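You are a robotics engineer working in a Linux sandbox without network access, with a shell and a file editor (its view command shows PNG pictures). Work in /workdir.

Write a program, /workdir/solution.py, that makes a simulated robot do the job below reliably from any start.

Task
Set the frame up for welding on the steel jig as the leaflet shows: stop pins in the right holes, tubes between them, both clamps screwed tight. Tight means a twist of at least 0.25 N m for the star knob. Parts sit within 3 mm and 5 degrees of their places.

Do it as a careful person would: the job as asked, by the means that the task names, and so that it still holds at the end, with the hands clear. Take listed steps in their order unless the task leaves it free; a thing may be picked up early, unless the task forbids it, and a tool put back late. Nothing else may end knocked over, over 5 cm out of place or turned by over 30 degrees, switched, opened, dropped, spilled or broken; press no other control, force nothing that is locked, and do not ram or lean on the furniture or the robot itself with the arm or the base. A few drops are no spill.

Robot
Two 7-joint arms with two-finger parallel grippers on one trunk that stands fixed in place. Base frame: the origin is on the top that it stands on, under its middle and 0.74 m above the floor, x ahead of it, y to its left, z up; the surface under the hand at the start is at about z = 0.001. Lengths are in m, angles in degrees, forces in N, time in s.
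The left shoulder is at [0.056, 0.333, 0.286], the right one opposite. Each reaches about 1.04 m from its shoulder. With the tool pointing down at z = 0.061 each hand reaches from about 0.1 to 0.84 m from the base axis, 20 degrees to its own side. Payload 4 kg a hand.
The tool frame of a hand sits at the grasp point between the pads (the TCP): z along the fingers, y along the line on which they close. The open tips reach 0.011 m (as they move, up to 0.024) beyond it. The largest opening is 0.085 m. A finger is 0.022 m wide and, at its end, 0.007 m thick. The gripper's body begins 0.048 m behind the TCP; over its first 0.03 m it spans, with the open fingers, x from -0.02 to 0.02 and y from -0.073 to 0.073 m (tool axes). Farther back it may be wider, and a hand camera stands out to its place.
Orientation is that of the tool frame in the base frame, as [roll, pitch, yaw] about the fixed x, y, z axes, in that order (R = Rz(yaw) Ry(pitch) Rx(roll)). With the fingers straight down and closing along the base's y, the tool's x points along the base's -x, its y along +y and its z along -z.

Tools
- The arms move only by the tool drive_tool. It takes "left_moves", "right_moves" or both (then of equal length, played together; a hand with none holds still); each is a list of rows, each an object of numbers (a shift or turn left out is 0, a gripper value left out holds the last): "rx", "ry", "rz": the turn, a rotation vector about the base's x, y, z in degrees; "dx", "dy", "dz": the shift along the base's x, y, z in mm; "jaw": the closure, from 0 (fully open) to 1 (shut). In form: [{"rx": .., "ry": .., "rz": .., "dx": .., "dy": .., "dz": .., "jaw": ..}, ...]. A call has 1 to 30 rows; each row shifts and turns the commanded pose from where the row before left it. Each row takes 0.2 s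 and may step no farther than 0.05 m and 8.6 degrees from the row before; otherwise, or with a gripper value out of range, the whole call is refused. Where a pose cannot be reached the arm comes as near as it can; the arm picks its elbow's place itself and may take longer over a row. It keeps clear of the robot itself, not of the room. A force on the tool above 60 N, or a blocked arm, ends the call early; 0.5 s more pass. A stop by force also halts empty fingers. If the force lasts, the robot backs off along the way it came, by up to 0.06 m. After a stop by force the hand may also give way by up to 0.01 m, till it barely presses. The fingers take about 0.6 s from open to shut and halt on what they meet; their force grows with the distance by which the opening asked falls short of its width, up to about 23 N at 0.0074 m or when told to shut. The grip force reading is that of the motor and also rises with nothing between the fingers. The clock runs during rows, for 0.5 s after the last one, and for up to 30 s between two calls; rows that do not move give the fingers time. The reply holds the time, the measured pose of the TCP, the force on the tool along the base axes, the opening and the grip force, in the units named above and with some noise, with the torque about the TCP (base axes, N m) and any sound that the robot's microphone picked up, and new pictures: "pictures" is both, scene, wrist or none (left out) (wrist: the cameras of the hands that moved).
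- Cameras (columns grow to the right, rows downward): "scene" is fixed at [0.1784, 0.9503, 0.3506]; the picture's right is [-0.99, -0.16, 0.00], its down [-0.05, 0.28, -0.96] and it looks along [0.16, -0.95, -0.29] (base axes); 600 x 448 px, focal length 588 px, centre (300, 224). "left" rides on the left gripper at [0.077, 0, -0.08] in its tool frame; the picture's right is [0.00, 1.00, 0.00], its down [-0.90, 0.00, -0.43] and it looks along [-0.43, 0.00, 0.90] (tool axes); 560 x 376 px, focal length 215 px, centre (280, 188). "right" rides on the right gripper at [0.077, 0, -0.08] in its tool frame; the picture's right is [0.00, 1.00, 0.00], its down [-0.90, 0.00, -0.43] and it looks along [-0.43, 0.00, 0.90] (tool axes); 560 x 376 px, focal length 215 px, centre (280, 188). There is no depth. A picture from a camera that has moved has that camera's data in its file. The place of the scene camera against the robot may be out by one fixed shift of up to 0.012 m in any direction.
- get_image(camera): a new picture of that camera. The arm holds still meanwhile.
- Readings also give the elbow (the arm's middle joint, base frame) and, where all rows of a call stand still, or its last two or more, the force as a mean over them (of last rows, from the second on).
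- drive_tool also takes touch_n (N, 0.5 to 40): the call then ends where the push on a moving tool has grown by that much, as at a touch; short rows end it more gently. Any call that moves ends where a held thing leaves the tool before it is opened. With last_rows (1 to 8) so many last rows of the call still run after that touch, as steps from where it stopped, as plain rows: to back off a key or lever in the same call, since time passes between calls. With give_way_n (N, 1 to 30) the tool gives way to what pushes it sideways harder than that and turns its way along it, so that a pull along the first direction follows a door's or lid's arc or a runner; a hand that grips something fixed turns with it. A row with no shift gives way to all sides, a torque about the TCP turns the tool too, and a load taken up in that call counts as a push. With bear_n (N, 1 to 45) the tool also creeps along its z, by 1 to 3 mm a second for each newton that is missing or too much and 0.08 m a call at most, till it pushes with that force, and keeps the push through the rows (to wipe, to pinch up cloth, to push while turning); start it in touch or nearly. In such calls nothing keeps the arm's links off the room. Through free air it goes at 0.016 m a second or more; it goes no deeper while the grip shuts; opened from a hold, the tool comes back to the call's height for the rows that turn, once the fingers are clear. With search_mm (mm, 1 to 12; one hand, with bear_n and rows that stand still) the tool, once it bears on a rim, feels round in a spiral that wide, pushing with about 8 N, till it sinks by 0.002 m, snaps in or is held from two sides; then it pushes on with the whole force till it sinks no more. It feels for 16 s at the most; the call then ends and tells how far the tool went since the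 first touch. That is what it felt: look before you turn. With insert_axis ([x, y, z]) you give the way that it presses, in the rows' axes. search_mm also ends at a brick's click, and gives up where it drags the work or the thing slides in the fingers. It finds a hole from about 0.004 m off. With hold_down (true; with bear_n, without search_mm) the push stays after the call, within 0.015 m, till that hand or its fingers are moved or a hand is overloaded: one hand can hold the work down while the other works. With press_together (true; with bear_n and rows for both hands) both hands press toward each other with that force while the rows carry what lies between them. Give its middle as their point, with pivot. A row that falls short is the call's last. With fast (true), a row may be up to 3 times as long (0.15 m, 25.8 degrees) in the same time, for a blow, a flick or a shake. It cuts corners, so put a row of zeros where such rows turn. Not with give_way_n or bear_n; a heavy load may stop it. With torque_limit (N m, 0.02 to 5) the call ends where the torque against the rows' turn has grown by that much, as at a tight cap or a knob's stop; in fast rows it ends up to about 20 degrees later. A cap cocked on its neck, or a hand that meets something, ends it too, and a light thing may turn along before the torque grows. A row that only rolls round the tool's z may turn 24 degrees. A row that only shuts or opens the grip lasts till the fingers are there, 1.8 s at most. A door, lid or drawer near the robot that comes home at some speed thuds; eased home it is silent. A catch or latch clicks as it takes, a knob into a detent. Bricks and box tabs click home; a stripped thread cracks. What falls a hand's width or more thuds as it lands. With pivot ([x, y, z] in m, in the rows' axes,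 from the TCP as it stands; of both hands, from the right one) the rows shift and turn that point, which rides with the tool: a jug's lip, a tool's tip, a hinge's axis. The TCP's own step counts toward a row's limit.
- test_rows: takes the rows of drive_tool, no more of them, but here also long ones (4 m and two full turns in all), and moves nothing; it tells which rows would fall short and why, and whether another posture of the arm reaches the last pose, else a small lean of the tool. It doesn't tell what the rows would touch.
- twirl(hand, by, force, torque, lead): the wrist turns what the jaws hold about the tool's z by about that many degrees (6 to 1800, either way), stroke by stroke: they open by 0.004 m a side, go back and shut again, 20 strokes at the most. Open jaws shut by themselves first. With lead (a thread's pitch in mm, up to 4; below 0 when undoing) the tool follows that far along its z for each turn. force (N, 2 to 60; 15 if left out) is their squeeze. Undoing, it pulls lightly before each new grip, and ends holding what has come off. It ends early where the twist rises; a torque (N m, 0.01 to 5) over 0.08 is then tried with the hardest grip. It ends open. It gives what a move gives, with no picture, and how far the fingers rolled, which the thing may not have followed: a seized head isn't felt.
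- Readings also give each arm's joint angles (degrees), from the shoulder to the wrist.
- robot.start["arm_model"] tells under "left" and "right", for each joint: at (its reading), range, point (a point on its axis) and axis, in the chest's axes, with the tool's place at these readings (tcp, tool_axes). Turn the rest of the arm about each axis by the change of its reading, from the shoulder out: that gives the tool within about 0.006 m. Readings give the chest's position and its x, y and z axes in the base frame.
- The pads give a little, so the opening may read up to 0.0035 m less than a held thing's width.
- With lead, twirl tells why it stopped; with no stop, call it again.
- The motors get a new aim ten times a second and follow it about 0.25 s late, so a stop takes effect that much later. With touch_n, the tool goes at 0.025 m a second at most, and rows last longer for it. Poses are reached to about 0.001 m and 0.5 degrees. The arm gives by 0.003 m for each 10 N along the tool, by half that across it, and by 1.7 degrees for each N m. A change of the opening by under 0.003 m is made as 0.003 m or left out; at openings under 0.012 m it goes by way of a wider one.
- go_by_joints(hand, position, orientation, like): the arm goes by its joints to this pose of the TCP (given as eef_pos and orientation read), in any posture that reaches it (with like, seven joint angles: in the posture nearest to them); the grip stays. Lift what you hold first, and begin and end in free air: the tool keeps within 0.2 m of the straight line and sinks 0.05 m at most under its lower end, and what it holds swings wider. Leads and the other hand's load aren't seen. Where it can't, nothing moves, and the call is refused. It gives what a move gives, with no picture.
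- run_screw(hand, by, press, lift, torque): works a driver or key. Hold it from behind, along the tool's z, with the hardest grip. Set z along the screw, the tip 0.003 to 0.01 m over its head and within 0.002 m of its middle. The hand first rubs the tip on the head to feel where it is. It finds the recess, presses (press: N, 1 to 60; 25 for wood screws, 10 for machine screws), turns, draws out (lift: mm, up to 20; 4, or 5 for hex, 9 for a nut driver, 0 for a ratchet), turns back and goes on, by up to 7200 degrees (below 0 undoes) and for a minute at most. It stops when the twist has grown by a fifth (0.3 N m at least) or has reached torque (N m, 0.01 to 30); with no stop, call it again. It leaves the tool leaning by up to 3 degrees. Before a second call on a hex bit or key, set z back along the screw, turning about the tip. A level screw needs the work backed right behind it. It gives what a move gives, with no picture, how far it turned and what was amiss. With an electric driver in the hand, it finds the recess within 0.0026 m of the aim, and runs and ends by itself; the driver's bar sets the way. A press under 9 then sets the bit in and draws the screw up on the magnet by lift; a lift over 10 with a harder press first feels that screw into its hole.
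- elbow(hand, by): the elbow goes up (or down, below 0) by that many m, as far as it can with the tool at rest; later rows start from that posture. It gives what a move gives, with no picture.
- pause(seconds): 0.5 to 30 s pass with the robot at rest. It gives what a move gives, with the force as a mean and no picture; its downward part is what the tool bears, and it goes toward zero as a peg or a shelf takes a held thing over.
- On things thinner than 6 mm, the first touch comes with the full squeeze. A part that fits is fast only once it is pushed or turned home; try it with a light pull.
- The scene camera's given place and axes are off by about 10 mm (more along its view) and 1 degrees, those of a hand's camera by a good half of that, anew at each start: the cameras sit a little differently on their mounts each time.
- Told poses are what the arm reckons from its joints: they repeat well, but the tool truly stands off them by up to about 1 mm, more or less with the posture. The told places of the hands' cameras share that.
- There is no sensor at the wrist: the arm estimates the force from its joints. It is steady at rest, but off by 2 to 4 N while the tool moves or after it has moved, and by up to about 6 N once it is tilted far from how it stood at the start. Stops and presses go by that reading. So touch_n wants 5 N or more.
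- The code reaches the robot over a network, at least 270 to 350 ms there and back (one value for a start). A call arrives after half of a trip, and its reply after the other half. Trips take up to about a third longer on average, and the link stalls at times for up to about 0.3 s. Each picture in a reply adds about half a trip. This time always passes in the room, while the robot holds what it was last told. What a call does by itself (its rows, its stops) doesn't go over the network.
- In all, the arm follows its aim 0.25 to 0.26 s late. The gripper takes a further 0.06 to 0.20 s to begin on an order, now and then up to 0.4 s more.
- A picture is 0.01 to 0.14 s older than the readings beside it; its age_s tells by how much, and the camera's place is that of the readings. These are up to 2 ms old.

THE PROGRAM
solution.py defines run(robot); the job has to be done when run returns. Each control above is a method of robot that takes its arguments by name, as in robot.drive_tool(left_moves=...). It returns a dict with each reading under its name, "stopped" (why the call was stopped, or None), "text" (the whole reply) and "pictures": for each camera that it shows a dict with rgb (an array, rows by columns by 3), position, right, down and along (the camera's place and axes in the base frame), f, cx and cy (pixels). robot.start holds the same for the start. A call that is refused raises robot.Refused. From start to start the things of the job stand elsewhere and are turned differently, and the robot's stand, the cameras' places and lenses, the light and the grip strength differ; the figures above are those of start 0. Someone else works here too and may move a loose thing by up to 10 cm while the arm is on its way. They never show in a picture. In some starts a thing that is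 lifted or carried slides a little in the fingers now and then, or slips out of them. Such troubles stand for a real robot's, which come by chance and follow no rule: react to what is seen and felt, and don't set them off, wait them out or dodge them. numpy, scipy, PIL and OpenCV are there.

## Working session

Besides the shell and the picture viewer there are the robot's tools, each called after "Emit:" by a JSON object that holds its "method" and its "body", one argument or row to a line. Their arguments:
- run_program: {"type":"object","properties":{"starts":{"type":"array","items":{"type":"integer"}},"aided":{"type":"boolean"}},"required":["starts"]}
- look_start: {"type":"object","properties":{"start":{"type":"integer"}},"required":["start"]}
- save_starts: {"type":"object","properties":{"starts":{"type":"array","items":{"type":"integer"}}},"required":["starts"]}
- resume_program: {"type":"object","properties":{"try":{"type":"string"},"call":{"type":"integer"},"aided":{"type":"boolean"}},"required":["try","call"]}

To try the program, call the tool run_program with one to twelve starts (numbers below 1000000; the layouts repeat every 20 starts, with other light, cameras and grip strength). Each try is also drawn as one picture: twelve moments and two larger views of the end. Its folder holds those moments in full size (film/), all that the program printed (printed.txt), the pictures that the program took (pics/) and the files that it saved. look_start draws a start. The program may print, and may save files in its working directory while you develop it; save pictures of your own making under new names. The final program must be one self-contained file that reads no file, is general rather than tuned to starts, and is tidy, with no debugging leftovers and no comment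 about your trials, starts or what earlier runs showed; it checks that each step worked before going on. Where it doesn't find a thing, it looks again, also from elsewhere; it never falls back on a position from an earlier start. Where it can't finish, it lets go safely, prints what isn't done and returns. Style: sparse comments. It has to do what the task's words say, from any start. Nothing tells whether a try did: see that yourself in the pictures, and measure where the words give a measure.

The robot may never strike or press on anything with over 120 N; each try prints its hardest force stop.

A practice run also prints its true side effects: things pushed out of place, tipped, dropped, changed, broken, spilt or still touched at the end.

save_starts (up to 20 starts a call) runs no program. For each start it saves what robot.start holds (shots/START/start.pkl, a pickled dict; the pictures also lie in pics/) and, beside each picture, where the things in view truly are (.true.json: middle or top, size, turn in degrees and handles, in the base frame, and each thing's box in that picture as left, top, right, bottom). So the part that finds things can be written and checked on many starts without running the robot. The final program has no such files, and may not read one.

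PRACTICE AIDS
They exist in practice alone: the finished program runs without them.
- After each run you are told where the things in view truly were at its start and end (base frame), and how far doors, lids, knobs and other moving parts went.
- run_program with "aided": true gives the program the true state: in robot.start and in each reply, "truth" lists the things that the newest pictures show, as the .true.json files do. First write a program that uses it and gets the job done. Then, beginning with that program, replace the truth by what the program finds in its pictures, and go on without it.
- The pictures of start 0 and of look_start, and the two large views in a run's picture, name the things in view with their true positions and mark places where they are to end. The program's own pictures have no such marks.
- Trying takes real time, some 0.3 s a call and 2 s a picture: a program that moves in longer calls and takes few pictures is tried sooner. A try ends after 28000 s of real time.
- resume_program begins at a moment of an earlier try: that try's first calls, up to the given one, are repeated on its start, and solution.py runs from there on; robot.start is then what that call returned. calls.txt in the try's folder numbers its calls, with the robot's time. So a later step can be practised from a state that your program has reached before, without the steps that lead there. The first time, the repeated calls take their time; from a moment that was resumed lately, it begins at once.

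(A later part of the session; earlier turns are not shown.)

View /workdir/scratch/sh.png

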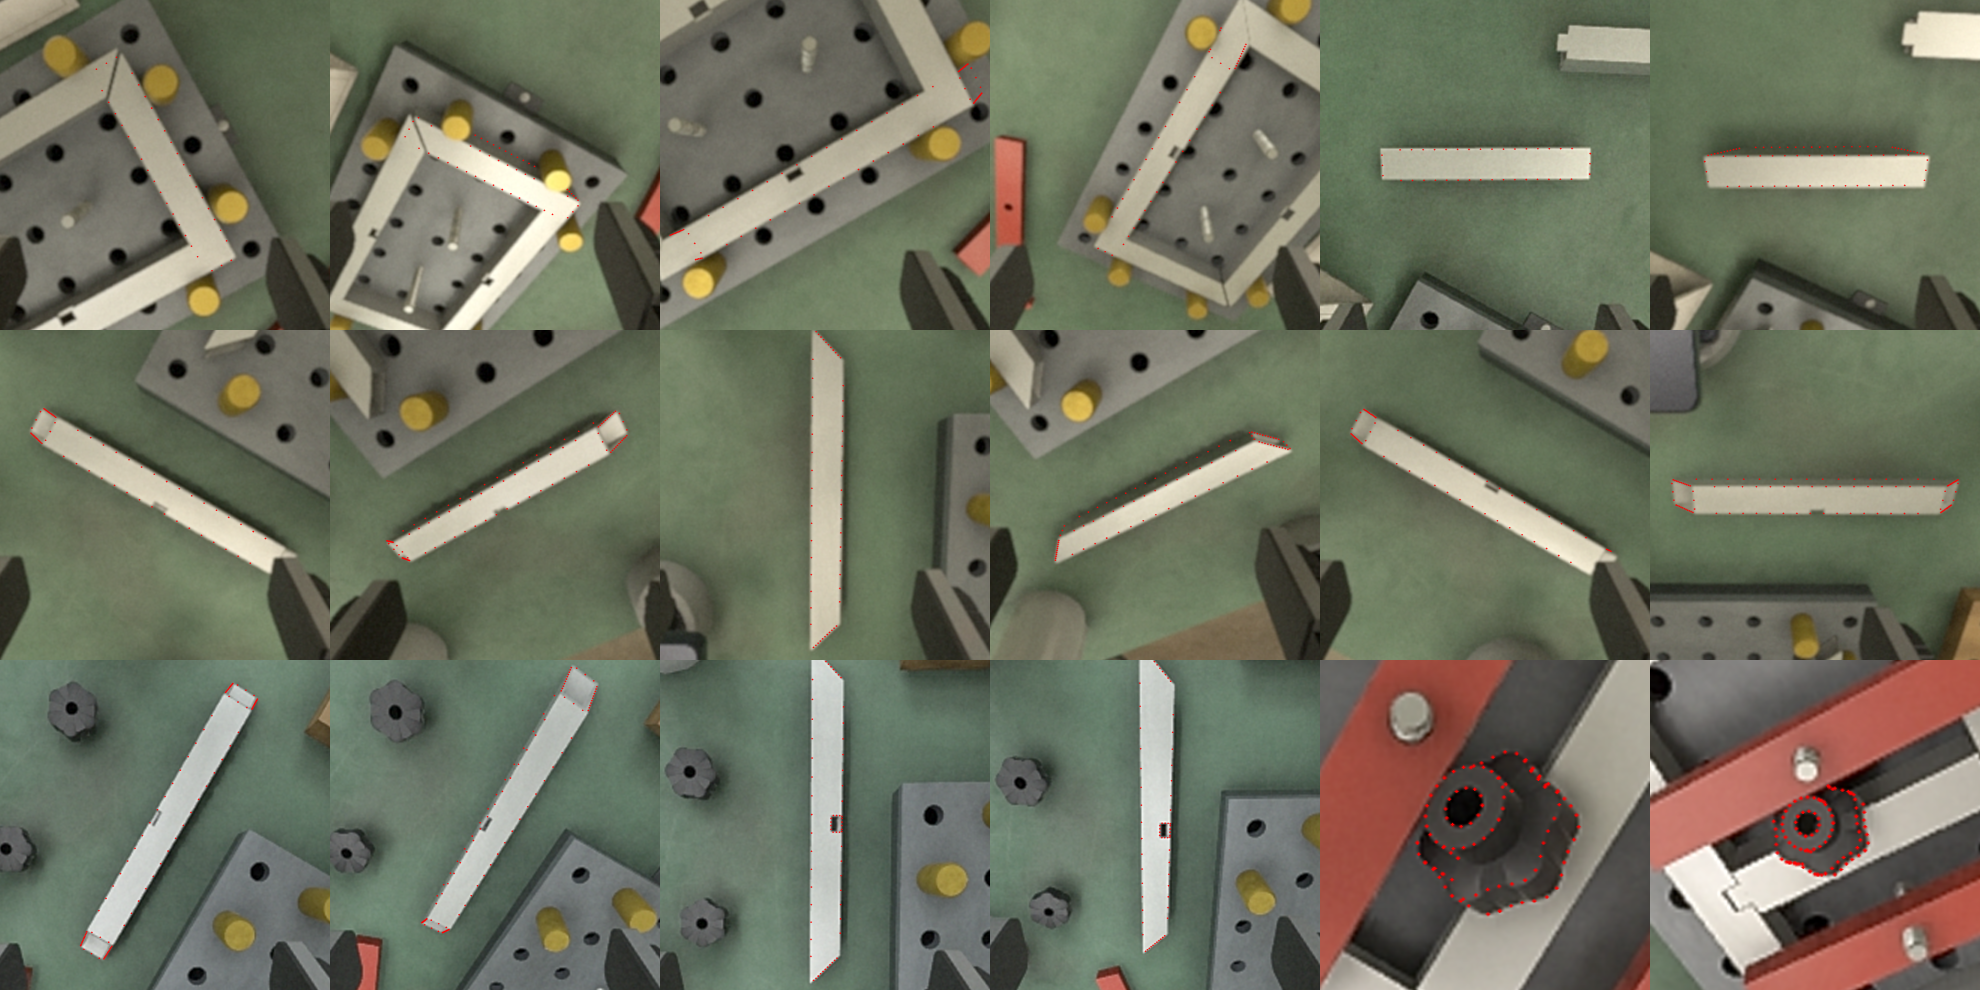

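```bash
cd /workdir && wc -l src/*.py && cat src/10_geometry.py src/15_parts.py
```

```text
  159 src/10_geometry.py
  157 src/15_parts.py
  187 src/20_vision.py
  160 src/25_fit.py
  203 src/30_arm.py
  106 src/40_bench.py
  264 src/45_lookout.py
  187 src/48_handler.py
  237 src/50_job.py
   13 src/90_run.py
   20 src/dev_arm.py
   83 src/dev_log.py
 1776 total
"""Sets the tube frame up on the welding jig: stop pins, tubes, clamp bars, star knobs."""
from collections import namedtuple
from functools import cached_property, lru_cache
from itertools import islice, product, takewhile

import cv2
import numpy as np
from scipy import ndimage
from scipy.optimize import least_squares
from scipy.spatial.transform import Rotation

UP = np.array([0.0, 0.0, 1.0])
CHANCE = np.random.default_rng(0)
PLATE_Z, STUD_Z, RACK_Z = 0.035, 0.087, 0.026
HOLES = np.array([(0.05 * i, 0.05 * j, 0.0) for i in range(-2, 3) for j in range(-3, 4)
                  if (i, abs(j)) != (0, 1)])


def turn(axis, degrees):
    return Rotation.from_rotvec(np.radians(degrees) * np.asarray(axis, float)).as_matrix()


def pose(p=(0, 0, 0), yaw=0.0, R=None):
    T = np.eye(4)
    T[:3, :3] = turn(UP, yaw) if R is None else R
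    T[:3, 3] = p
    return T


def inv(T):
    return pose(-T[:3, :3].T @ T[:3, 3], R=T[:3, :3].T)


def apply(T, points):
    return np.asarray(points, float) @ T[:3, :3].T + T[:3, 3]


def shifted(T, by):
    return pose(T[:3, 3] + by, R=T[:3, :3])


def twist(x):
    """A pose from a shift in m and a rotation vector in radians."""
    return pose(x[:3], R=Rotation.from_rotvec(x[3:6]).as_matrix())


def rotvec(R):
    return Rotation.from_matrix(R).as_rotvec(degrees=True)


def apart(A, B):
    """Distance in m and angle in degrees between two poses."""
    return np.linalg.norm(A[:3, 3] - B[:3, 3]), np.linalg.norm(rotvec(A[:3, :3] @ B[:3, :3].T))


def unit(v):
    return v / np.maximum(np.linalg.norm(v, axis=-1, keepdims=True), 1e-9)


def wrap(degrees):
    return (degrees + 180) % 360 - 180


def heading(v):
    return np.degrees(np.arctan2(v[1], v[0]))


def tool_axes(yaw, lean=0.0):
    """Fingers down, the camera looking toward yaw; a positive lean lowers the camera."""
    return turn(UP, yaw) @ turn((0, 1, 0), 180 - lean)


def away(tool):
    """The steepest way up that lies in the plane between the fingers."""
    return unit(UP - tool[2, 1] * tool[:3, 1])


def ring(radius, n):
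    a = np.arange(n) * 2 * np.pi / n
    return radius * np.c_[np.cos(a), np.sin(a)]


def ramp(x, low, high):
    return np.clip((x - low) / (high - low), 0, 1)


class Box:
    """An obstacle: a box round a pose, rounded by a radius."""

    def __init__(self, T, half, radius=0.0):
        self.T, self.half, self.radius = T, np.array(half, float), radius

    @classmethod
    def rod(cls, a, b, radius):
        z = unit(b - a)
        x = unit(np.cross(z, (0.6, 0.8, 0.01)))
        return cls(pose((a + b) / 2, R=np.c_[x, np.cross(z, x), z]),
                   (0, 0, np.linalg.norm(b - a) / 2), radius)

    def moved(self, T):
        return Box(T @ self.T, self.half, self.radius)

    def local(self, points):
        return (points - self.T[:3, 3]) @ self.T[:3, :3]

    def distance(self, points):
        d = np.abs(self.local(points)) - self.half
        return np.linalg.norm(np.maximum(d, 0), axis=-1) + np.minimum(d.max(-1), 0) - self.radius

    def hides(self, points, eye):
        start = self.local(eye)
        way = self.local(points) - start + 1e-9
        half = (self.half + 0.85 * self.radius) * np.sign(way)
        enter, leave = ((-half - start) / way).max(-1), ((half - start) / way).min(-1)
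        return (enter < leave) & (leave > 0) & (enter < 0.985)


def clearance(balls, T, obstacles):
    """The least distance from balls (x, y, z, radius) carried by the poses T to the obstacles."""
    T = np.reshape(T, (-1, 4, 4))
    points = balls[:, :3] @ T[:, :3, :3].transpose(0, 2, 1) + T[:, None, :3, 3]
    middle = points.mean((0, 1))
    reach = (np.linalg.norm(points - middle, axis=-1) + balls[:, 3]).max()
    least = 0.1
    for box in obstacles:
        if box.distance(middle) - reach < least:
            least = min(least, (box.distance(points) - balls[:, 3]).min())
    return least


def tip_reach(gap):
    """How far the finger tips stand beyond the TCP at an opening."""
    return np.interp(gap, [0, 0.025, 0.042, 0.06, 0.085], [0.024, 0.0235, 0.0222, 0.019, 0.011])


def hand_balls(gap):
    tip, y = tip_reach(gap), gap / 2
    finger = [(x, y + 0.0035, tip - back, 0.0035) for x in (-0.0075, 0, 0.0075)
              for back in (0.0035, 0.013, 0.023, 0.033)]
    finger += [(0, y + 0.011, tip - 0.048, 0.014), (0, y + 0.018, tip - 0.064, 0.017),
               (0, 0.035 + gap / 4, -0.068, 0.02)]
    body = [(0, 0, -0.1, 0.042), (0, 0, -0.15, 0.047), (0, 0, -0.21, 0.048), (0, 0, -0.26, 0.05),
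            (0, 0, -0.31, 0.06), (0.079, 0, -0.086, 0.026), (0.055, 0, -0.165, 0.04)]
    return np.array(finger + [(x, -y, z, r) for x, y, z, r in finger] + body)


def finger_boxes(gap):
    """What of the gripper stands in its own camera's picture."""
    tip, y = tip_reach(gap), gap / 2
    boxes = [Box(pose((0, 0, -0.075)), (0.022, 0.04, 0.022))]
    for side in (1, -1):
        knuckle, root = np.array([0, side * (y + 0.011), tip - 0.04]), np.array([0, side * 0.016, -0.07])
        z = unit(knuckle - root)
        link = pose((knuckle + root) / 2, R=np.c_[(1, 0, 0), np.cross(z, (1, 0, 0)), z])
        boxes += [Box(pose((0, side * (y + 0.0045), tip - 0.019)), (0.012, 0.0045, 0.02)),
                  Box(pose((0, side * (y + 0.012), tip - 0.033)), (0.009, 0.008, 0.016)),
                  Box(pose((0, side * (y + 0.026), tip - 0.062)), (0.015, 0.02, 0.022)),
                  Box(link, (0.02, 0.006, np.linalg.norm(knuckle - root) / 2))]
    return boxes


def prism_edges(outline, low, high, bevel=(0, 0), caps=(1, -1)):
    """Points on a prism's edges: place, direction, the two faces' normals, edge number, curved side."""
    curved = len(outline) > 4
    along = np.c_[unit(np.roll(outline, -1, 0) - outline), np.zeros(len(outline))]
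    out = np.cross(along, UP)
    rows = []
    for i, (a, b) in enumerate(zip(outline, np.roll(outline, -1, 0))):
        n = 1 if curved else int(np.clip(np.linalg.norm(b - a) / 0.003, 3, 16))
        for cap in caps:
            number = i * 4 // len(outline) + 5 * (cap + 1)
            inset, z = (bevel[1], high) if cap > 0 else (bevel[0], low)
            rows += [(*(a + s * (b - a) - inset * out[i, :2]), z, *along[i], *out[i], *(cap * UP), number, 0)
                     for s in 0.06 + 0.88 * (np.arange(n) + 0.5) / n]
        n = min(int((high - low) / 0.004), 8 if curved else 3)
        rows += [(*a, low + (high - low) * s, *UP, *out[i - 1], *out[i], 20 + i * 4 // len(outline), curved)
                 for s in (np.arange(n) + 0.5) / max(n, 1)]
    return np.array(rows)


class Kind:
    """The shape of one sort of part; its frame lies in the face that it rests on when in place."""

    def __init__(self, name, count, colour, prisms, marks, symmetries, stances, sides):
        self.name, self.count, self.colour, self.symmetries = name, count, colour, np.array(symmetries)
        self.solids, edges, skin, balls = [], [], [], []
        for outline, low, high, *bevel in prisms:
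            middle, half = (outline.max(0) + outline.min(0)) / 2, np.ptp(outline, axis=0) / 2
            round_off = 0.005 * (len(outline) > 4)
            self.solids.append(Box(pose((*middle, (low + high) / 2)),
                                   np.r_[half, (high - low) / 2] - round_off, round_off))
            edges.append(prism_edges(outline, low, high, *bevel))
            rim = edges[-1][edges[-1][:, 11] > 0.5][::2]
            for cap, z in ((1, high), (-1, low)):
                skin += [(*(p[:2] - 0.004 * p[6:8]), z, *(cap * UP)) for p in rim]
            skin += [(*p[:2], (low + high) / 2, *p[6:9]) for p in rim]
            balls += [(*p, z, 0) for p in np.vstack([rim[:, :2], outline[:4]]) for z in (low, high)]
        for k, solid in enumerate(self.solids):
            edges = [rows if j == k else rows[solid.distance(rows[:, :3]) > 1e-5] for j, rows in enumerate(edges)]
        for outline, z, cap in marks:
            rows = prism_edges(outline, z, z, caps=(cap,))
            rows[:, 6:9], rows[:, 12] = rows[:, 9:12], 0
            edges.append(rows)
        self.edges = np.vstack([rows + np.eye(14)[12] * 100 * k for k, rows in enumerate(edges)])
        self.skin, self.balls = np.array(skin), np.array(balls)
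        self.middle = UP * (self.balls[:, 2].min() + self.balls[:, 2].max()) / 2
        self.length = np.ptp(self.balls[:, 0])
        self.slender = self.length > 0.1
        self.stances = [SAME] + [self.standing(turn((1, 0, 0), roll)) for roll in stances]
        self.twins = self.lookalikes()
        self.grips = [grip for side in sides for grip in self.grips_from(*side)]
        self.grip_axes = np.array([grip.T[:3, 2] for grip in self.grips])

    def lookalikes(self):
        """The turns of the part that leave its main body where it is."""
        body, twins = self.solids[0].T, []
        for roll, yaw in product(range(0, 360, 90 if self.colour == 'steel' else 180), (0, 180)):
            twin = body @ pose(R=turn((1, 0, 0), roll) @ turn(UP, yaw)) @ inv(body)
            if not any(np.allclose(twin, other @ S) for other in twins for S in self.symmetries):
                twins.append(twin)
        return twins

    def standing(self, R):
        return pose(-UP * (self.balls[:, :3] @ R[2]).min(), R=R)

    def releases(self):
        """The ways to let the part go on the bench top, each with the stance that it falls into."""
        tips = (0, 38, -38) if self.slender else (0,)
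        return [(self.standing(turn((1, 0, 0), tip) @ stance[:3, :3]), stance)
                for stance in self.stances[self is PIN:] for tip in tips]

    def grips_from(self, cost, frame, width, depth, leans):
        """Poses of the tool in the part's frame, each with a cost and the part's width there."""
        offsets = [s for s in (0, 0.02, -0.02, 0.04, -0.04, 0.06, -0.06) if abs(s) < 0.3 * self.length]
        flips = (0,) if any(np.allclose(S, HALF) for S in self.symmetries) else (0, 180)
        for flip, lean, offset, short in product(flips, leans, offsets, (0, 0.004, 0.008, 0.012, 0.015)):
            if depth - short > (-0.006 if self.slender else 0):
                R = tool_axes(flip, lean)
                tcp = np.array([offset, 0, 0]) + R[:, 2] * (depth - short - tip_reach(width))
                yield Grip(cost + abs(offset) * 80 + short * 250, frame @ pose(tcp, R=R), width)

    def slants(self, T):
        """For each grip, how near to straight down the tool can be at a part that lies at T."""
        down = -(T @ self.symmetries)[:, 2, :3] @ self.grip_axes.T
        return np.degrees(np.arccos(np.clip(down.max(0), -1, 1)))

    def tilt(self, T):
        """How far from upright a part lies."""
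        return np.degrees(np.arccos(np.clip((T @ self.symmetries)[:, 2, 2].max(), -1, 1)))

    def alike(self, A, B):
        """The pose that looks like A and is turned least from B."""
        if self is PIN:
            M = A[:3, :3].T @ B[:3, :3]
            return A @ pose(yaw=heading((M[0, 0] + M[1, 1], M[1, 0] - M[0, 1])))
        return max(A @ self.symmetries, key=lambda T: np.trace(T[:3, :3].T @ B[:3, :3]))

    def level(self, mm):
        """The spread of a search among level poses."""
        return mm, mm, 0, 0, 0, mm * 0.1 / self.length if self.slender else 12

    def loose(self, mm):
        yaw = self.level(mm)[5]
        return mm, mm, mm, 2.5 * mm, 2 * yaw if self.slender else 10, yaw

    def boxes(self, T):
        return [solid.moved(T) for solid in self.solids]


def mitred(length):
    return np.array([(-length / 2, -0.0125), (length / 2, -0.0125),
                     (length / 2 - 0.025, 0.0125), (0.025 - length / 2, 0.0125)])


def oblong(x, y, middle=(0, 0)):
    return np.array([(-x, -y), (x, -y), (x, y), (-x, y)]) / 2 + middle


def turned_over(height, axis):
    return pose((0, 0, height), R=turn(axis, 180))


def rolled(height, degrees):
    return pose((0, 0, height), R=turn((1, 0, 0), degrees))


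Grip = namedtuple('Grip', 'cost T width')
SAME, HALF = np.eye(4), pose(yaw=180)
ALONG, ALL_ROUND = range(-60, 61, 15), range(-180, 180, 15)
STAR = ring(1, 36) * np.tile([0.0208, 0.0203, 0.0183, 0.0181, 0.0183, 0.0203], 6)[:, None]
TUBE_SIDES = [(0, rolled(0.0125, a), 0.025, 0.0095, ALONG) for a in (0, 90, 180, 270)]

PIN = Kind('stop pin', 8, 'brass',
           prisms=[(ring(0.0125, 24), 0, 0.038, (0, 0.0017)), (ring(0.0075, 24), -0.02, 0, (0.001, 0))],
           marks=[], symmetries=[pose(yaw=a) for a in range(0, 360, 15)], stances=(90, 180),
           sides=[(0, rolled(0.02, 0), 0.025, 0.0145, ALL_ROUND)]
           + [(4, rolled(0.009, a), 0.058, 0.0095, [0]) for a in (90, 270)])
LONG = Kind('long tube', 2, 'steel', prisms=[(mitred(0.272), 0, 0.025)],
            marks=[(oblong(0.0134, 0.009, (0, 0.008)), 0.025, 1)],
            symmetries=[SAME], stances=(90, 270, 180), sides=TUBE_SIDES)
SHORT = Kind('short tube', 2, 'steel', prisms=[(mitred(0.172), 0, 0.025)], marks=[],
             symmetries=[SAME, turned_over(0.025, (0, 1, 0))], stances=(90, 270), sides=TUBE_SIDES)
CROSS = Kind('cross tube', 1, 'steel',
             prisms=[(oblong(0.122, 0.025), 0, 0.025)]
             + [(oblong(0.008, 0.012, (x, 0)), 0.023, 0.025) for x in (-0.065, 0.065)],
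             marks=[], symmetries=[SAME, HALF], stances=(90, 180), sides=TUBE_SIDES)
BAR = Kind('clamp bar', 2, 'red', prisms=[(oblong(0.168, 0.028), 0, 0.015)],
           marks=[(ring(0.0055, 12), 0.015, 1), (ring(0.0055, 12), 0, -1)],
           symmetries=[SAME, HALF, turned_over(0.015, (0, 1, 0)), turned_over(0.015, (1, 0, 0))], stances=(90,),
           sides=[(0, rolled(0.0075, 0), 0.028, 0.0045, ALONG), (0, rolled(0.0075, 90), 0.015, 0.0095, ALONG)])
KNOB = Kind('star knob', 2, 'black', prisms=[(STAR, 0.012, 0.027), (ring(0.011, 24), 0, 0.012)],
            marks=[(ring(0.0053, 12), 0.027, 1), (ring(0.0053, 12), 0, -1)],
            symmetries=[pose(yaw=a) for a in range(0, 360, 60)], stances=(52, 90, 180),
            sides=[(a / 100, pose((0, 0, 0.0195), a), 0.0405, 0.0095, ALL_ROUND) for a in (0, 15, 30, 45)]
            + [(4, rolled(0.0135, a), 0.027, 0.0095, (-15, 0, 15, 30)) for a in (90, 270)])
KINDS = [PIN, LONG, SHORT, CROSS, BAR, KNOB]
```

```bash
cd /workdir && cat src/20_vision.py src/25_fit.py
```

```text
def sample(image, uv):
    """Bilinear samples of an image at any array of pixel places."""
    flat = np.reshape(uv, (-1, 2)).astype(np.float32)
    n = len(flat)
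    flat = np.pad(flat, ((0, 1024 - n % 1024), (0, 0))).reshape(-1, 1024, 2)
    out = cv2.remap(image, flat, None, cv2.INTER_LINEAR, borderMode=cv2.BORDER_REPLICATE)
    return out.reshape(-1, *image.shape[2:])[:n].reshape(*np.shape(uv)[:-1], *image.shape[2:])


def edge_maps(rgb):
    """How clear an edge runs through each pixel, for eight directions of its normal."""
    smooth = cv2.GaussianBlur(np.log(rgb + 0.3), (0, 0), 0.8)
    du, dv = (cv2.Sobel(smooth, -1, *order, scale=0.125) for order in ((1, 0), (0, 1)))
    uu, uv, vv = (du * du).mean(2), (du * dv).mean(2), (dv * dv).mean(2)
    strength, angle = np.sqrt(uu + vv), np.arctan2(2 * uv, uu - vv)
    strength = ramp(strength / (strength + 0.03), 0.2, 0.85)
    return np.array([strength * ramp(np.cos(angle - k * np.pi / 4), 0.4, 0.9) for k in range(8)], np.float32)


def direction_bin(along):
    return np.round(np.arctan2(along[..., 0], -along[..., 1]) * 8 / np.pi).astype(int) % 8


class Camera:
    """A hand camera, placed by the tool's pose and its own seat on the hand."""

    def __init__(self, arm, tool, gap, screens):
        self.arm, self.tool = arm, tool
        self.screens = screens + [box.moved(tool) for box in finger_boxes(gap)]
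        self.seat(arm.eye)

    def seat(self, eye):
        T = self.tool @ eye
        self.p, self.R = T[:3, 3], T[:3, :3]

    def project(self, points):
        q = (points - self.p) @ self.R
        return q[..., :2] / np.maximum(q[..., 2:], 1e-3) * self.arm.focal + self.arm.centre

    def onto(self, uv, z):
        x = (uv - self.arm.centre) / self.arm.focal
        d = np.concatenate([x, np.ones_like(x[..., :1])], -1) @ self.R.T
        return self.p + d * (z - self.p[2]) / np.minimum(d[..., 2:], -1e-3)

    def inside(self, uv, margin=3):
        return ((uv >= margin) & (uv <= self.arm.size - 1 - margin)).all(-1)

    def shows(self, points, boxes=()):
        clear = self.inside(self.project(points))
        for box in [*self.screens, *boxes]:
            clear[clear] = ~box.hides(points[clear], self.p)
        return clear


class View(Camera):
    def __init__(self, arm, picture, screens):
        super().__init__(arm, arm.at, arm.gap, screens)
        self.raw = np.asarray(picture['rgb'], np.float32)

    @cached_property
    def rgb(self):
        return self.raw / self.arm.white.astype(np.float32)

    @cached_property
    def tints(self):
        """How much each pixel looks like each material."""
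        r, g, b = cv2.GaussianBlur(self.rgb, (0, 0), 0.8).transpose(2, 0, 1) + 0.03
        light, red, blue = (r + g + b) / 3, np.log(r / g), np.log(b / g)
        green = ramp(red, -0.05, -0.1) * ramp(blue, -0.03, -0.08)
        grey = (1 - green) * ramp(red, 0.2, 0.12) * ramp(blue, -0.32, -0.22)
        return dict(green=green, red=ramp(red, 0.4, 0.6),
                    black=grey * (0.45 * ramp(light, 1.3, 1.0) + 0.55 * ramp(light, 0.8, 0.6)),
                    brass=ramp(blue, -0.48, -0.66) * ramp(red, 0.5, 0.38),
                    steel=grey * (0.5 * ramp(light, 0.3, 0.6) + 0.5 * ramp(light, 1.05, 1.3)))

    @cached_property
    def edges(self):
        """Edge maps, from sharp to widely smeared."""
        maps = edge_maps(self.rgb)
        return [maps] + [np.array([cv2.GaussianBlur(cv2.dilate(m, np.ones((n, n))), (0, 0), n / 2) for m in maps])
                         for n in (3, 7)]


def find_jig(view):
    """The pose of the hole pattern in one picture and the number of holes that agree with it."""
    cell, n = 0.0025, 400
    origin = view.p[:2] - cell * n / 2
    grid = np.stack(np.meshgrid(*[np.arange(n) * cell] * 2, indexing='ij'), -1) + origin
    uv = view.project(np.dstack([grid, np.full((n, n), PLATE_Z)]))
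    grey = sample(view.raw.mean(2), uv) + 5
    rim = np.zeros((15, 15), np.uint8)
    rim[tuple((7.5 + ring(5.6, 24)).astype(int).T)] = 1
    dark = 1 - cv2.blur(grey, (3, 3)) / cv2.erode(cv2.blur(grey, (2, 2)), rim)
    dark = cv2.dilate(np.clip(dark / 0.4, 0, 1) * view.inside(uv), np.ones((2, 2)))
    best = -1, None
    for yaw in np.arange(-30, 31, 1.5):
        steps = np.round(apply(pose(yaw=yaw), HOLES)[:, :2] / cell).astype(int)
        score = sum(dark[80 + i:n - 80 + i, 80 + j:n - 80 + j] for i, j in steps)
        i, j = np.unravel_index(cv2.GaussianBlur(score, (0, 0), 1).argmax(), score.shape)
        if score[i, j] > best[0]:
            best = score[i, j], pose((*grid[i + 80, j + 80], PLATE_Z), yaw)
    return best[1], best[0]


def find_holes(view, jig, slack=0.0):
    """The holes that show whole: their places on the jig and their centres in the picture."""
    grey = view.raw.mean(2)
    centres = apply(jig, HOLES)
    if slack:
        steps = np.arange(-slack, slack + 1e-6, 0.001)
        shifts = np.stack(np.meshgrid(steps, steps, [0]), -1).reshape(-1, 1, 3)
        seen = centres[view.inside(view.project(centres), 15)]
        darkness = sample(cv2.GaussianBlur(grey, (0, 0), 2), view.project(seen + shifts)).sum(1)
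        centres = centres + shifts[darkness.argmin()]
    spokes = np.c_[ring(1, 24), np.zeros(24)]
    radii = np.arange(0.002, 0.0145, 0.0002)
    places, pixels = [], []
    for place, centre in zip(HOLES, centres):
        for _ in range(3):
            uv = view.project(centre + spokes[:, None] * radii[:, None])
            profile = sample(grey, uv)
            plate = np.median(profile[:, -8:], axis=1)
            level = np.median(plate)
            if (not view.inside(uv).all() or plate.std() > 0.15 * level or level < 25
                    or np.percentile(profile[:, :10], 30) > 0.6 * level):
                break
            slope = ndimage.gaussian_filter1d(profile, 2, axis=1, order=1)
            last = len(radii) - 1 - (profile < 0.8 * plate[:, None])[:, ::-1].argmax(1)
            near = np.abs(np.arange(len(radii)) - last[:, None] + 1) <= 7
            rim = spokes[:, :2] * radii[np.where(near, slope, 0).argmax(1), None]
            weight = np.ones(24)
            for _ in range(4):
                A = np.c_[2 * rim, np.ones(24)] * weight[:, None]
                x = np.linalg.lstsq(A, (rim ** 2).sum(1) * weight, rcond=None)[0]
                radius = np.sqrt(max(x[2] + x[:2] @ x[:2], 0))
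                error = np.linalg.norm(rim - x[:2], axis=1) - radius
                weight = 1 / np.hypot(1, error / 0.0003)
            centre = centre + np.r_[x[:2], 0]
        else:
            if 0.0062 < radius < 0.009 and np.percentile(np.abs(error), 80) < 0.0006:
                places.append(place)
                pixels.append(view.project(centre))
    return np.reshape(places, (-1, 3)), np.reshape(pixels, (-1, 2))


def calibrate(views, eye, jig):
    """The camera's seat on the hand and the jig's pose, from several views of the holes."""
    def unpack(x):
        return eye @ twist(x[:6]), jig @ pose((x[6], x[7], 0), np.degrees(x[8]))

    def misfit(x):
        seat, plate = unpack(x)
        errors = [x[:6] * np.repeat((20, 10), 3)]
        for view, (places, pixels) in zip(views, holes):
            view.seat(seat)
            errors.append((view.onto(pixels, PLATE_Z) - apply(plate, places))[:, :2].ravel() * 1000)
        return np.concatenate(errors)

    for slack in (0.02, 0.0):
        holes = [find_holes(view, jig, slack) for view in views]
        fit = least_squares(misfit, np.zeros(9), loss='soft_l1', f_scale=0.4, x_scale=0.01)
        eye, jig = unpack(fit.x)
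        misfit(np.zeros(9))
    good = sum(len(places) >= 6 for places, _ in holes) >= 3 and np.median(np.abs(fit.fun)) < 0.4
    return eye, jig, good


def register(view, jig):
    """The jig's pose as this one view has it."""
    places, pixels = find_holes(view, jig)
    seen = view.onto(pixels, PLATE_Z)
    trust = np.minimum(0.15 / np.linalg.norm(seen - view.p, axis=1), 1)[:, None] ** 2

    def moved(x):
        return jig @ pose((x[0], x[1], 0), x[2] * 300)

    def misfit(x):
        return np.r_[x * 400, ((seen - apply(moved(x), places))[:, :2] * trust).ravel() * 1000]

    return moved(least_squares(misfit, np.zeros(3), loss='soft_l1', f_scale=0.3, x_scale=0.001).x)


def plate_colour(views, jig):
    spots = apply(jig, HOLES[(HOLES[:, 0] < 0.09) & (HOLES[:, 1] < 0.14)] + (0.025, 0.025, 0))
    return np.median(np.vstack([sample(v.raw, v.project(spots[v.shows(spots)])) for v in views]), 0)


def facing(edges, toward):
    """Which edges show from a direction given in the part's frame."""
    a, b = (edges[:, 6:9] * toward).sum(1), (edges[:, 9:12] * toward).sum(1)
    return np.where(edges[:, 13] > 0, (a > 0) != (b > 0), np.maximum(a, b) > np.where(a == b, 0.3, 0.1))


class Fit:
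    """A part's outline laid over one or more views."""

    def __init__(self, kind, T, views, boxes=()):
        self.kind, self.T, self.views, self.boxes = kind, T, views, boxes

    def visible(self, view):
        E, skin = self.kind.edges, self.kind.skin
        eye = apply(inv(self.T), view.p)
        keep = facing(E, unit(eye - E[:, :3]))
        for k, solid in enumerate(self.kind.solids):
            keep &= (E[:, 12] // 100 == k) | ~solid.hides(E[:, :3], eye)
        E, skin = E[keep], skin[(skin[:, 3:] * unit(eye - skin[:, :3])).sum(1) > 0.3]
        return [rows[view.shows(apply(self.T, rows[:, :3]), self.boxes)] for rows in (E, skin)]

    def variants(self, frame, x):
        moves = np.tile(np.eye(4), (len(x), 1, 1))
        moves[:, :3, :3], moves[:, :3, 3] = Rotation.from_rotvec(x[:, 3:]).as_matrix(), x[:, :3]
        return frame @ moves @ inv(frame) @ self.T

    @staticmethod
    def pixels(view, poses, points):
        return view.project(points @ poses[..., :3, :3].swapaxes(-1, -2) + poses[..., None, :3, 3])

    def search(self, frame, spread):
        """Tries many nearby poses, ever closer round the best ones."""
        mean, shape = np.zeros(6), np.diag(spread)
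        parts = [(view, *self.visible(view)) for view in self.views]
        for blur in (2, 2, 2, 1, 1, 1, 0):
            x = mean + CHANCE.standard_normal((400, 6)) @ shape
            poses, score = self.variants(frame, x), -0.002 * ((x / spread) ** 2).sum(1)
            for view, E, skin in parts:
                if len(E) and len(skin):
                    uv = self.pixels(view, poses, E[:, :3])
                    bins = direction_bin(self.pixels(view, poses, E[:, :3] + 0.001 * E[:, 3:6]) - uv)
                    u, v = np.clip(np.round(uv).astype(int), 0, view.arm.size - 1).T
                    score += view.edges[blur][bins, v.T, u.T].mean(1)
                    score += 0.4 * sample(view.tints[self.kind.colour], self.pixels(view, poses, skin[:, :3])).mean(1)
            best = x[np.argsort(-score)[:30]]
            mean = best[:15].mean(0)
            shape = np.linalg.cholesky(1.5 * np.cov(best.T) + np.diag(spread / 50) ** 2).T
        self.T = self.variants(frame, best[:5].mean(0)[None])[0]
        return self

    def offsets(self, view, E, reach):
        """For each edge point: its normal in the picture, the way to the nearest edge, that edge's strength."""
        uv = self.pixels(view, self.T, E[:, :3])
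        along = unit(self.pixels(view, self.T, E[:, :3] + 0.001 * E[:, 3:6]) - uv)
        normal = along[:, ::-1] * (1, -1)
        steps = np.arange(-reach - 3, reach + 3.01, 0.25)
        lines = uv[:, None] + normal[:, None] * steps[:, None]
        profile = sum(sample(view.rgb, lines + k * along[:, None]) for k in (-1, 0, 1)) / 3
        slope = np.linalg.norm(ndimage.gaussian_filter1d(profile, 2.5, axis=1, order=1), axis=2) * 4
        peaks = (slope >= np.roll(slope, 1, 1)) & (slope >= np.roll(slope, -1, 1)) & (np.abs(steps) <= reach)
        slope /= profile.mean((1, 2))[:, None] + 0.3
        at = (peaks * slope / (slope + 0.1) / (1 + (steps / reach) ** 2)).argmax(1)
        return normal, steps[at], (slope * peaks)[np.arange(len(E)), at]

    def settle(self, frame, spread):
        """Draws the outline onto the nearest edges and rates the result."""
        total = np.zeros(6)
        for reach in (2.5, 2, 1.5, 1.5):
            poses = self.variants(frame, np.vstack([np.zeros(6), np.eye(6) * 1e-5]))
            A, b, w = [np.diag(0.4 / spread)], [-total * 0.4 / spread], []
            for view in self.views:
                E = self.visible(view)[0]
                if len(E):
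                    normal, offset, strength = self.offsets(view, E, reach)
                    uv = self.pixels(view, poses, E[:, :3])
                    A.append(((uv[1:] - uv[0]) * normal).sum(2).T / 1e-5)
                    b.append(offset)
                    w.append(ramp(strength, 0.02, 0.1))
            A, b, w, x = np.vstack(A), np.concatenate(b), np.concatenate([np.ones(6), *w]), np.zeros(6)
            for _ in range(4):
                weight = w / np.hypot(1, (A @ x - b) / (0.3 * reach) * (np.arange(len(b)) >= 6))
                x = np.linalg.lstsq(A * weight[:, None], b * weight, rcond=None)[0]
            self.T, total = self.variants(frame, x[None])[0], total + x
        return self.rate()

    def clarity(self, E):
        """How surely edges show: less in the shade at the foot, hardly where a neighbour lies flush."""
        up = self.T[2, :3]
        below = apply(self.T, E[:, :3]) - UP * 0.003
        flush = np.any([box.distance(below) < 0.0025 for box in self.boxes], axis=0) & (E[:, 9:12] @ up > 0.98)
        foot = ((E[:, 6:9] + E[:, 9:12]) @ up < -0.5) & (E[:, 13] == 0)
        return np.where(flush, 0, np.where(foot, 0.3, 1))

    def rate(self):
        """Sets how much of the part shows, how well its edges agree and how well its colour does."""
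        E = self.kind.edges
        upper = E[facing(E, self.T[2, :3] + 0.001) & (np.abs(E[:, 3:6] @ self.T[2, :3]) < 0.7), 12]
        upper = [n for n in np.unique(upper) if (upper == n).sum() > 3]
        rows, tints = [np.zeros((0, 4))], [np.zeros(1)]
        for k, view in enumerate(self.views):
            E, skin = self.visible(view)
            if len(E):
                _, offset, strength = self.offsets(view, E, 1.5)
                hits = ramp(strength, 0.025, 0.05) * ramp(np.abs(offset), 1.5, 0.9)
                rows.append(np.c_[np.full(len(E), k), E[:, 12], hits, self.clarity(E)])
                tints.append(sample(view.tints[self.kind.colour], self.pixels(view, self.T, skin[:, :3])))
        source, number, hits, weight = np.vstack(rows).T
        by_view = [source == k for k in range(len(self.views)) if (source == k).sum() > 12]
        groups = [group for group in [number == n for n in upper] + by_view if weight[group].sum() > 1.5]
        self.shown = np.mean([(number == n).sum() > 1 for n in upper]) * (len(by_view) >= min(len(self.views), 2))
        self.match = hits @ weight / max(weight.sum(), 8)
        worst = min((np.average(hits[group], weights=weight[group]) for group in groups), default=0)
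        self.agreement = (self.match + worst) / 2
        self.evidence = (hits - 0.6) @ weight
        self.tint = np.concatenate(tints).mean()
        self.good = self.agreement > 0.6 and self.tint > max(1.05 - self.agreement, 0.2) and self.shown > 0.5
        return self

    def refine(self, spread, frame=None):
        """Spread: how far the pose may be out, in mm and degrees, along the frame's axes."""
        if frame is None:
            frame = pose(apply(self.T, self.kind.middle), heading(self.T[:, 0]))
        spread = np.r_[np.array(spread[:3]) / 1000, np.radians(spread[3:])] + 1e-6
        return self.search(frame, spread).settle(frame, spread)


def candidates(view, kind, stance, floor, middle, radius, most):
    """Scores and likely poses of a part that stands in a given way on a level floor, from one view."""
    cell = 0.003 if kind.slender else 0.002
    E = kind.edges[facing(kind.edges, stance[2, :3] + 0.001)]
    E = E[(np.abs(E[:, 3:6] @ stance[2, :3]) < 0.7) & (E[:, 12] < 100)]
    rim, along = apply(stance, E[:, :3]), E[:, 3:6] @ stance[:3, :3].T
    skin = apply(stance, kind.skin[kind.skin[:, 3:] @ stance[2, :3] > 0.6, :3])[:24]
    reach = np.linalg.norm(rim[:, :2], axis=1).max()
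    pad, n = int(reach / cell) + 2, 2 * int(radius / cell)
    steps = (np.arange(n + 2 * pad) - n / 2 - pad) * cell
    grid = np.dstack([*np.meshgrid(steps + middle[0], steps + middle[1]), np.full((len(steps),) * 2, floor + rim[:, 2].mean())])
    uv, hidden = view.project(grid), ~view.shows(grid)
    tint = sample(view.tints[kind.colour], uv) * ~hidden
    if tint.sum() < 30:
        return []
    edges = np.array([cv2.dilate(m, np.ones((2, 2))) for m in edge_maps(sample(view.rgb, uv))])
    edges[:, hidden], tint[hidden] = 0.3, 0.3
    span = 360 / sum(abs((stance @ S @ inv(stance))[2, 2] - 1) < 1e-6 for S in kind.symmetries)
    best, best_yaw = np.zeros((n, n)), np.zeros((n, n))

    def window(image, point):
        u, v = np.round(point[:2] / cell).astype(int) + pad
        return image[v:v + n, u:u + n]

    for yaw in np.arange(0, span, np.degrees(1.6 * cell / reach)):
        R = turn(UP, yaw).T
        score = (sum(window(edges[k], p) for p, k in zip(rim @ R, direction_bin(along @ R))) / len(rim)
                 * sum(window(tint, p) for p in skin @ R) / len(skin))
        best_yaw[score > best], best = yaw, np.maximum(best, score)
    peaks = np.argwhere((best == ndimage.maximum_filter(best, int(0.024 / cell))) & (best > 0.2))
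    peaks = sorted(map(tuple, peaks), key=lambda at: -best[at])[:most]
    return [(best[v, u], pose((*grid[v + pad, u + pad, :2], floor), best_yaw[v, u]) @ stance) for v, u in peaks]
```

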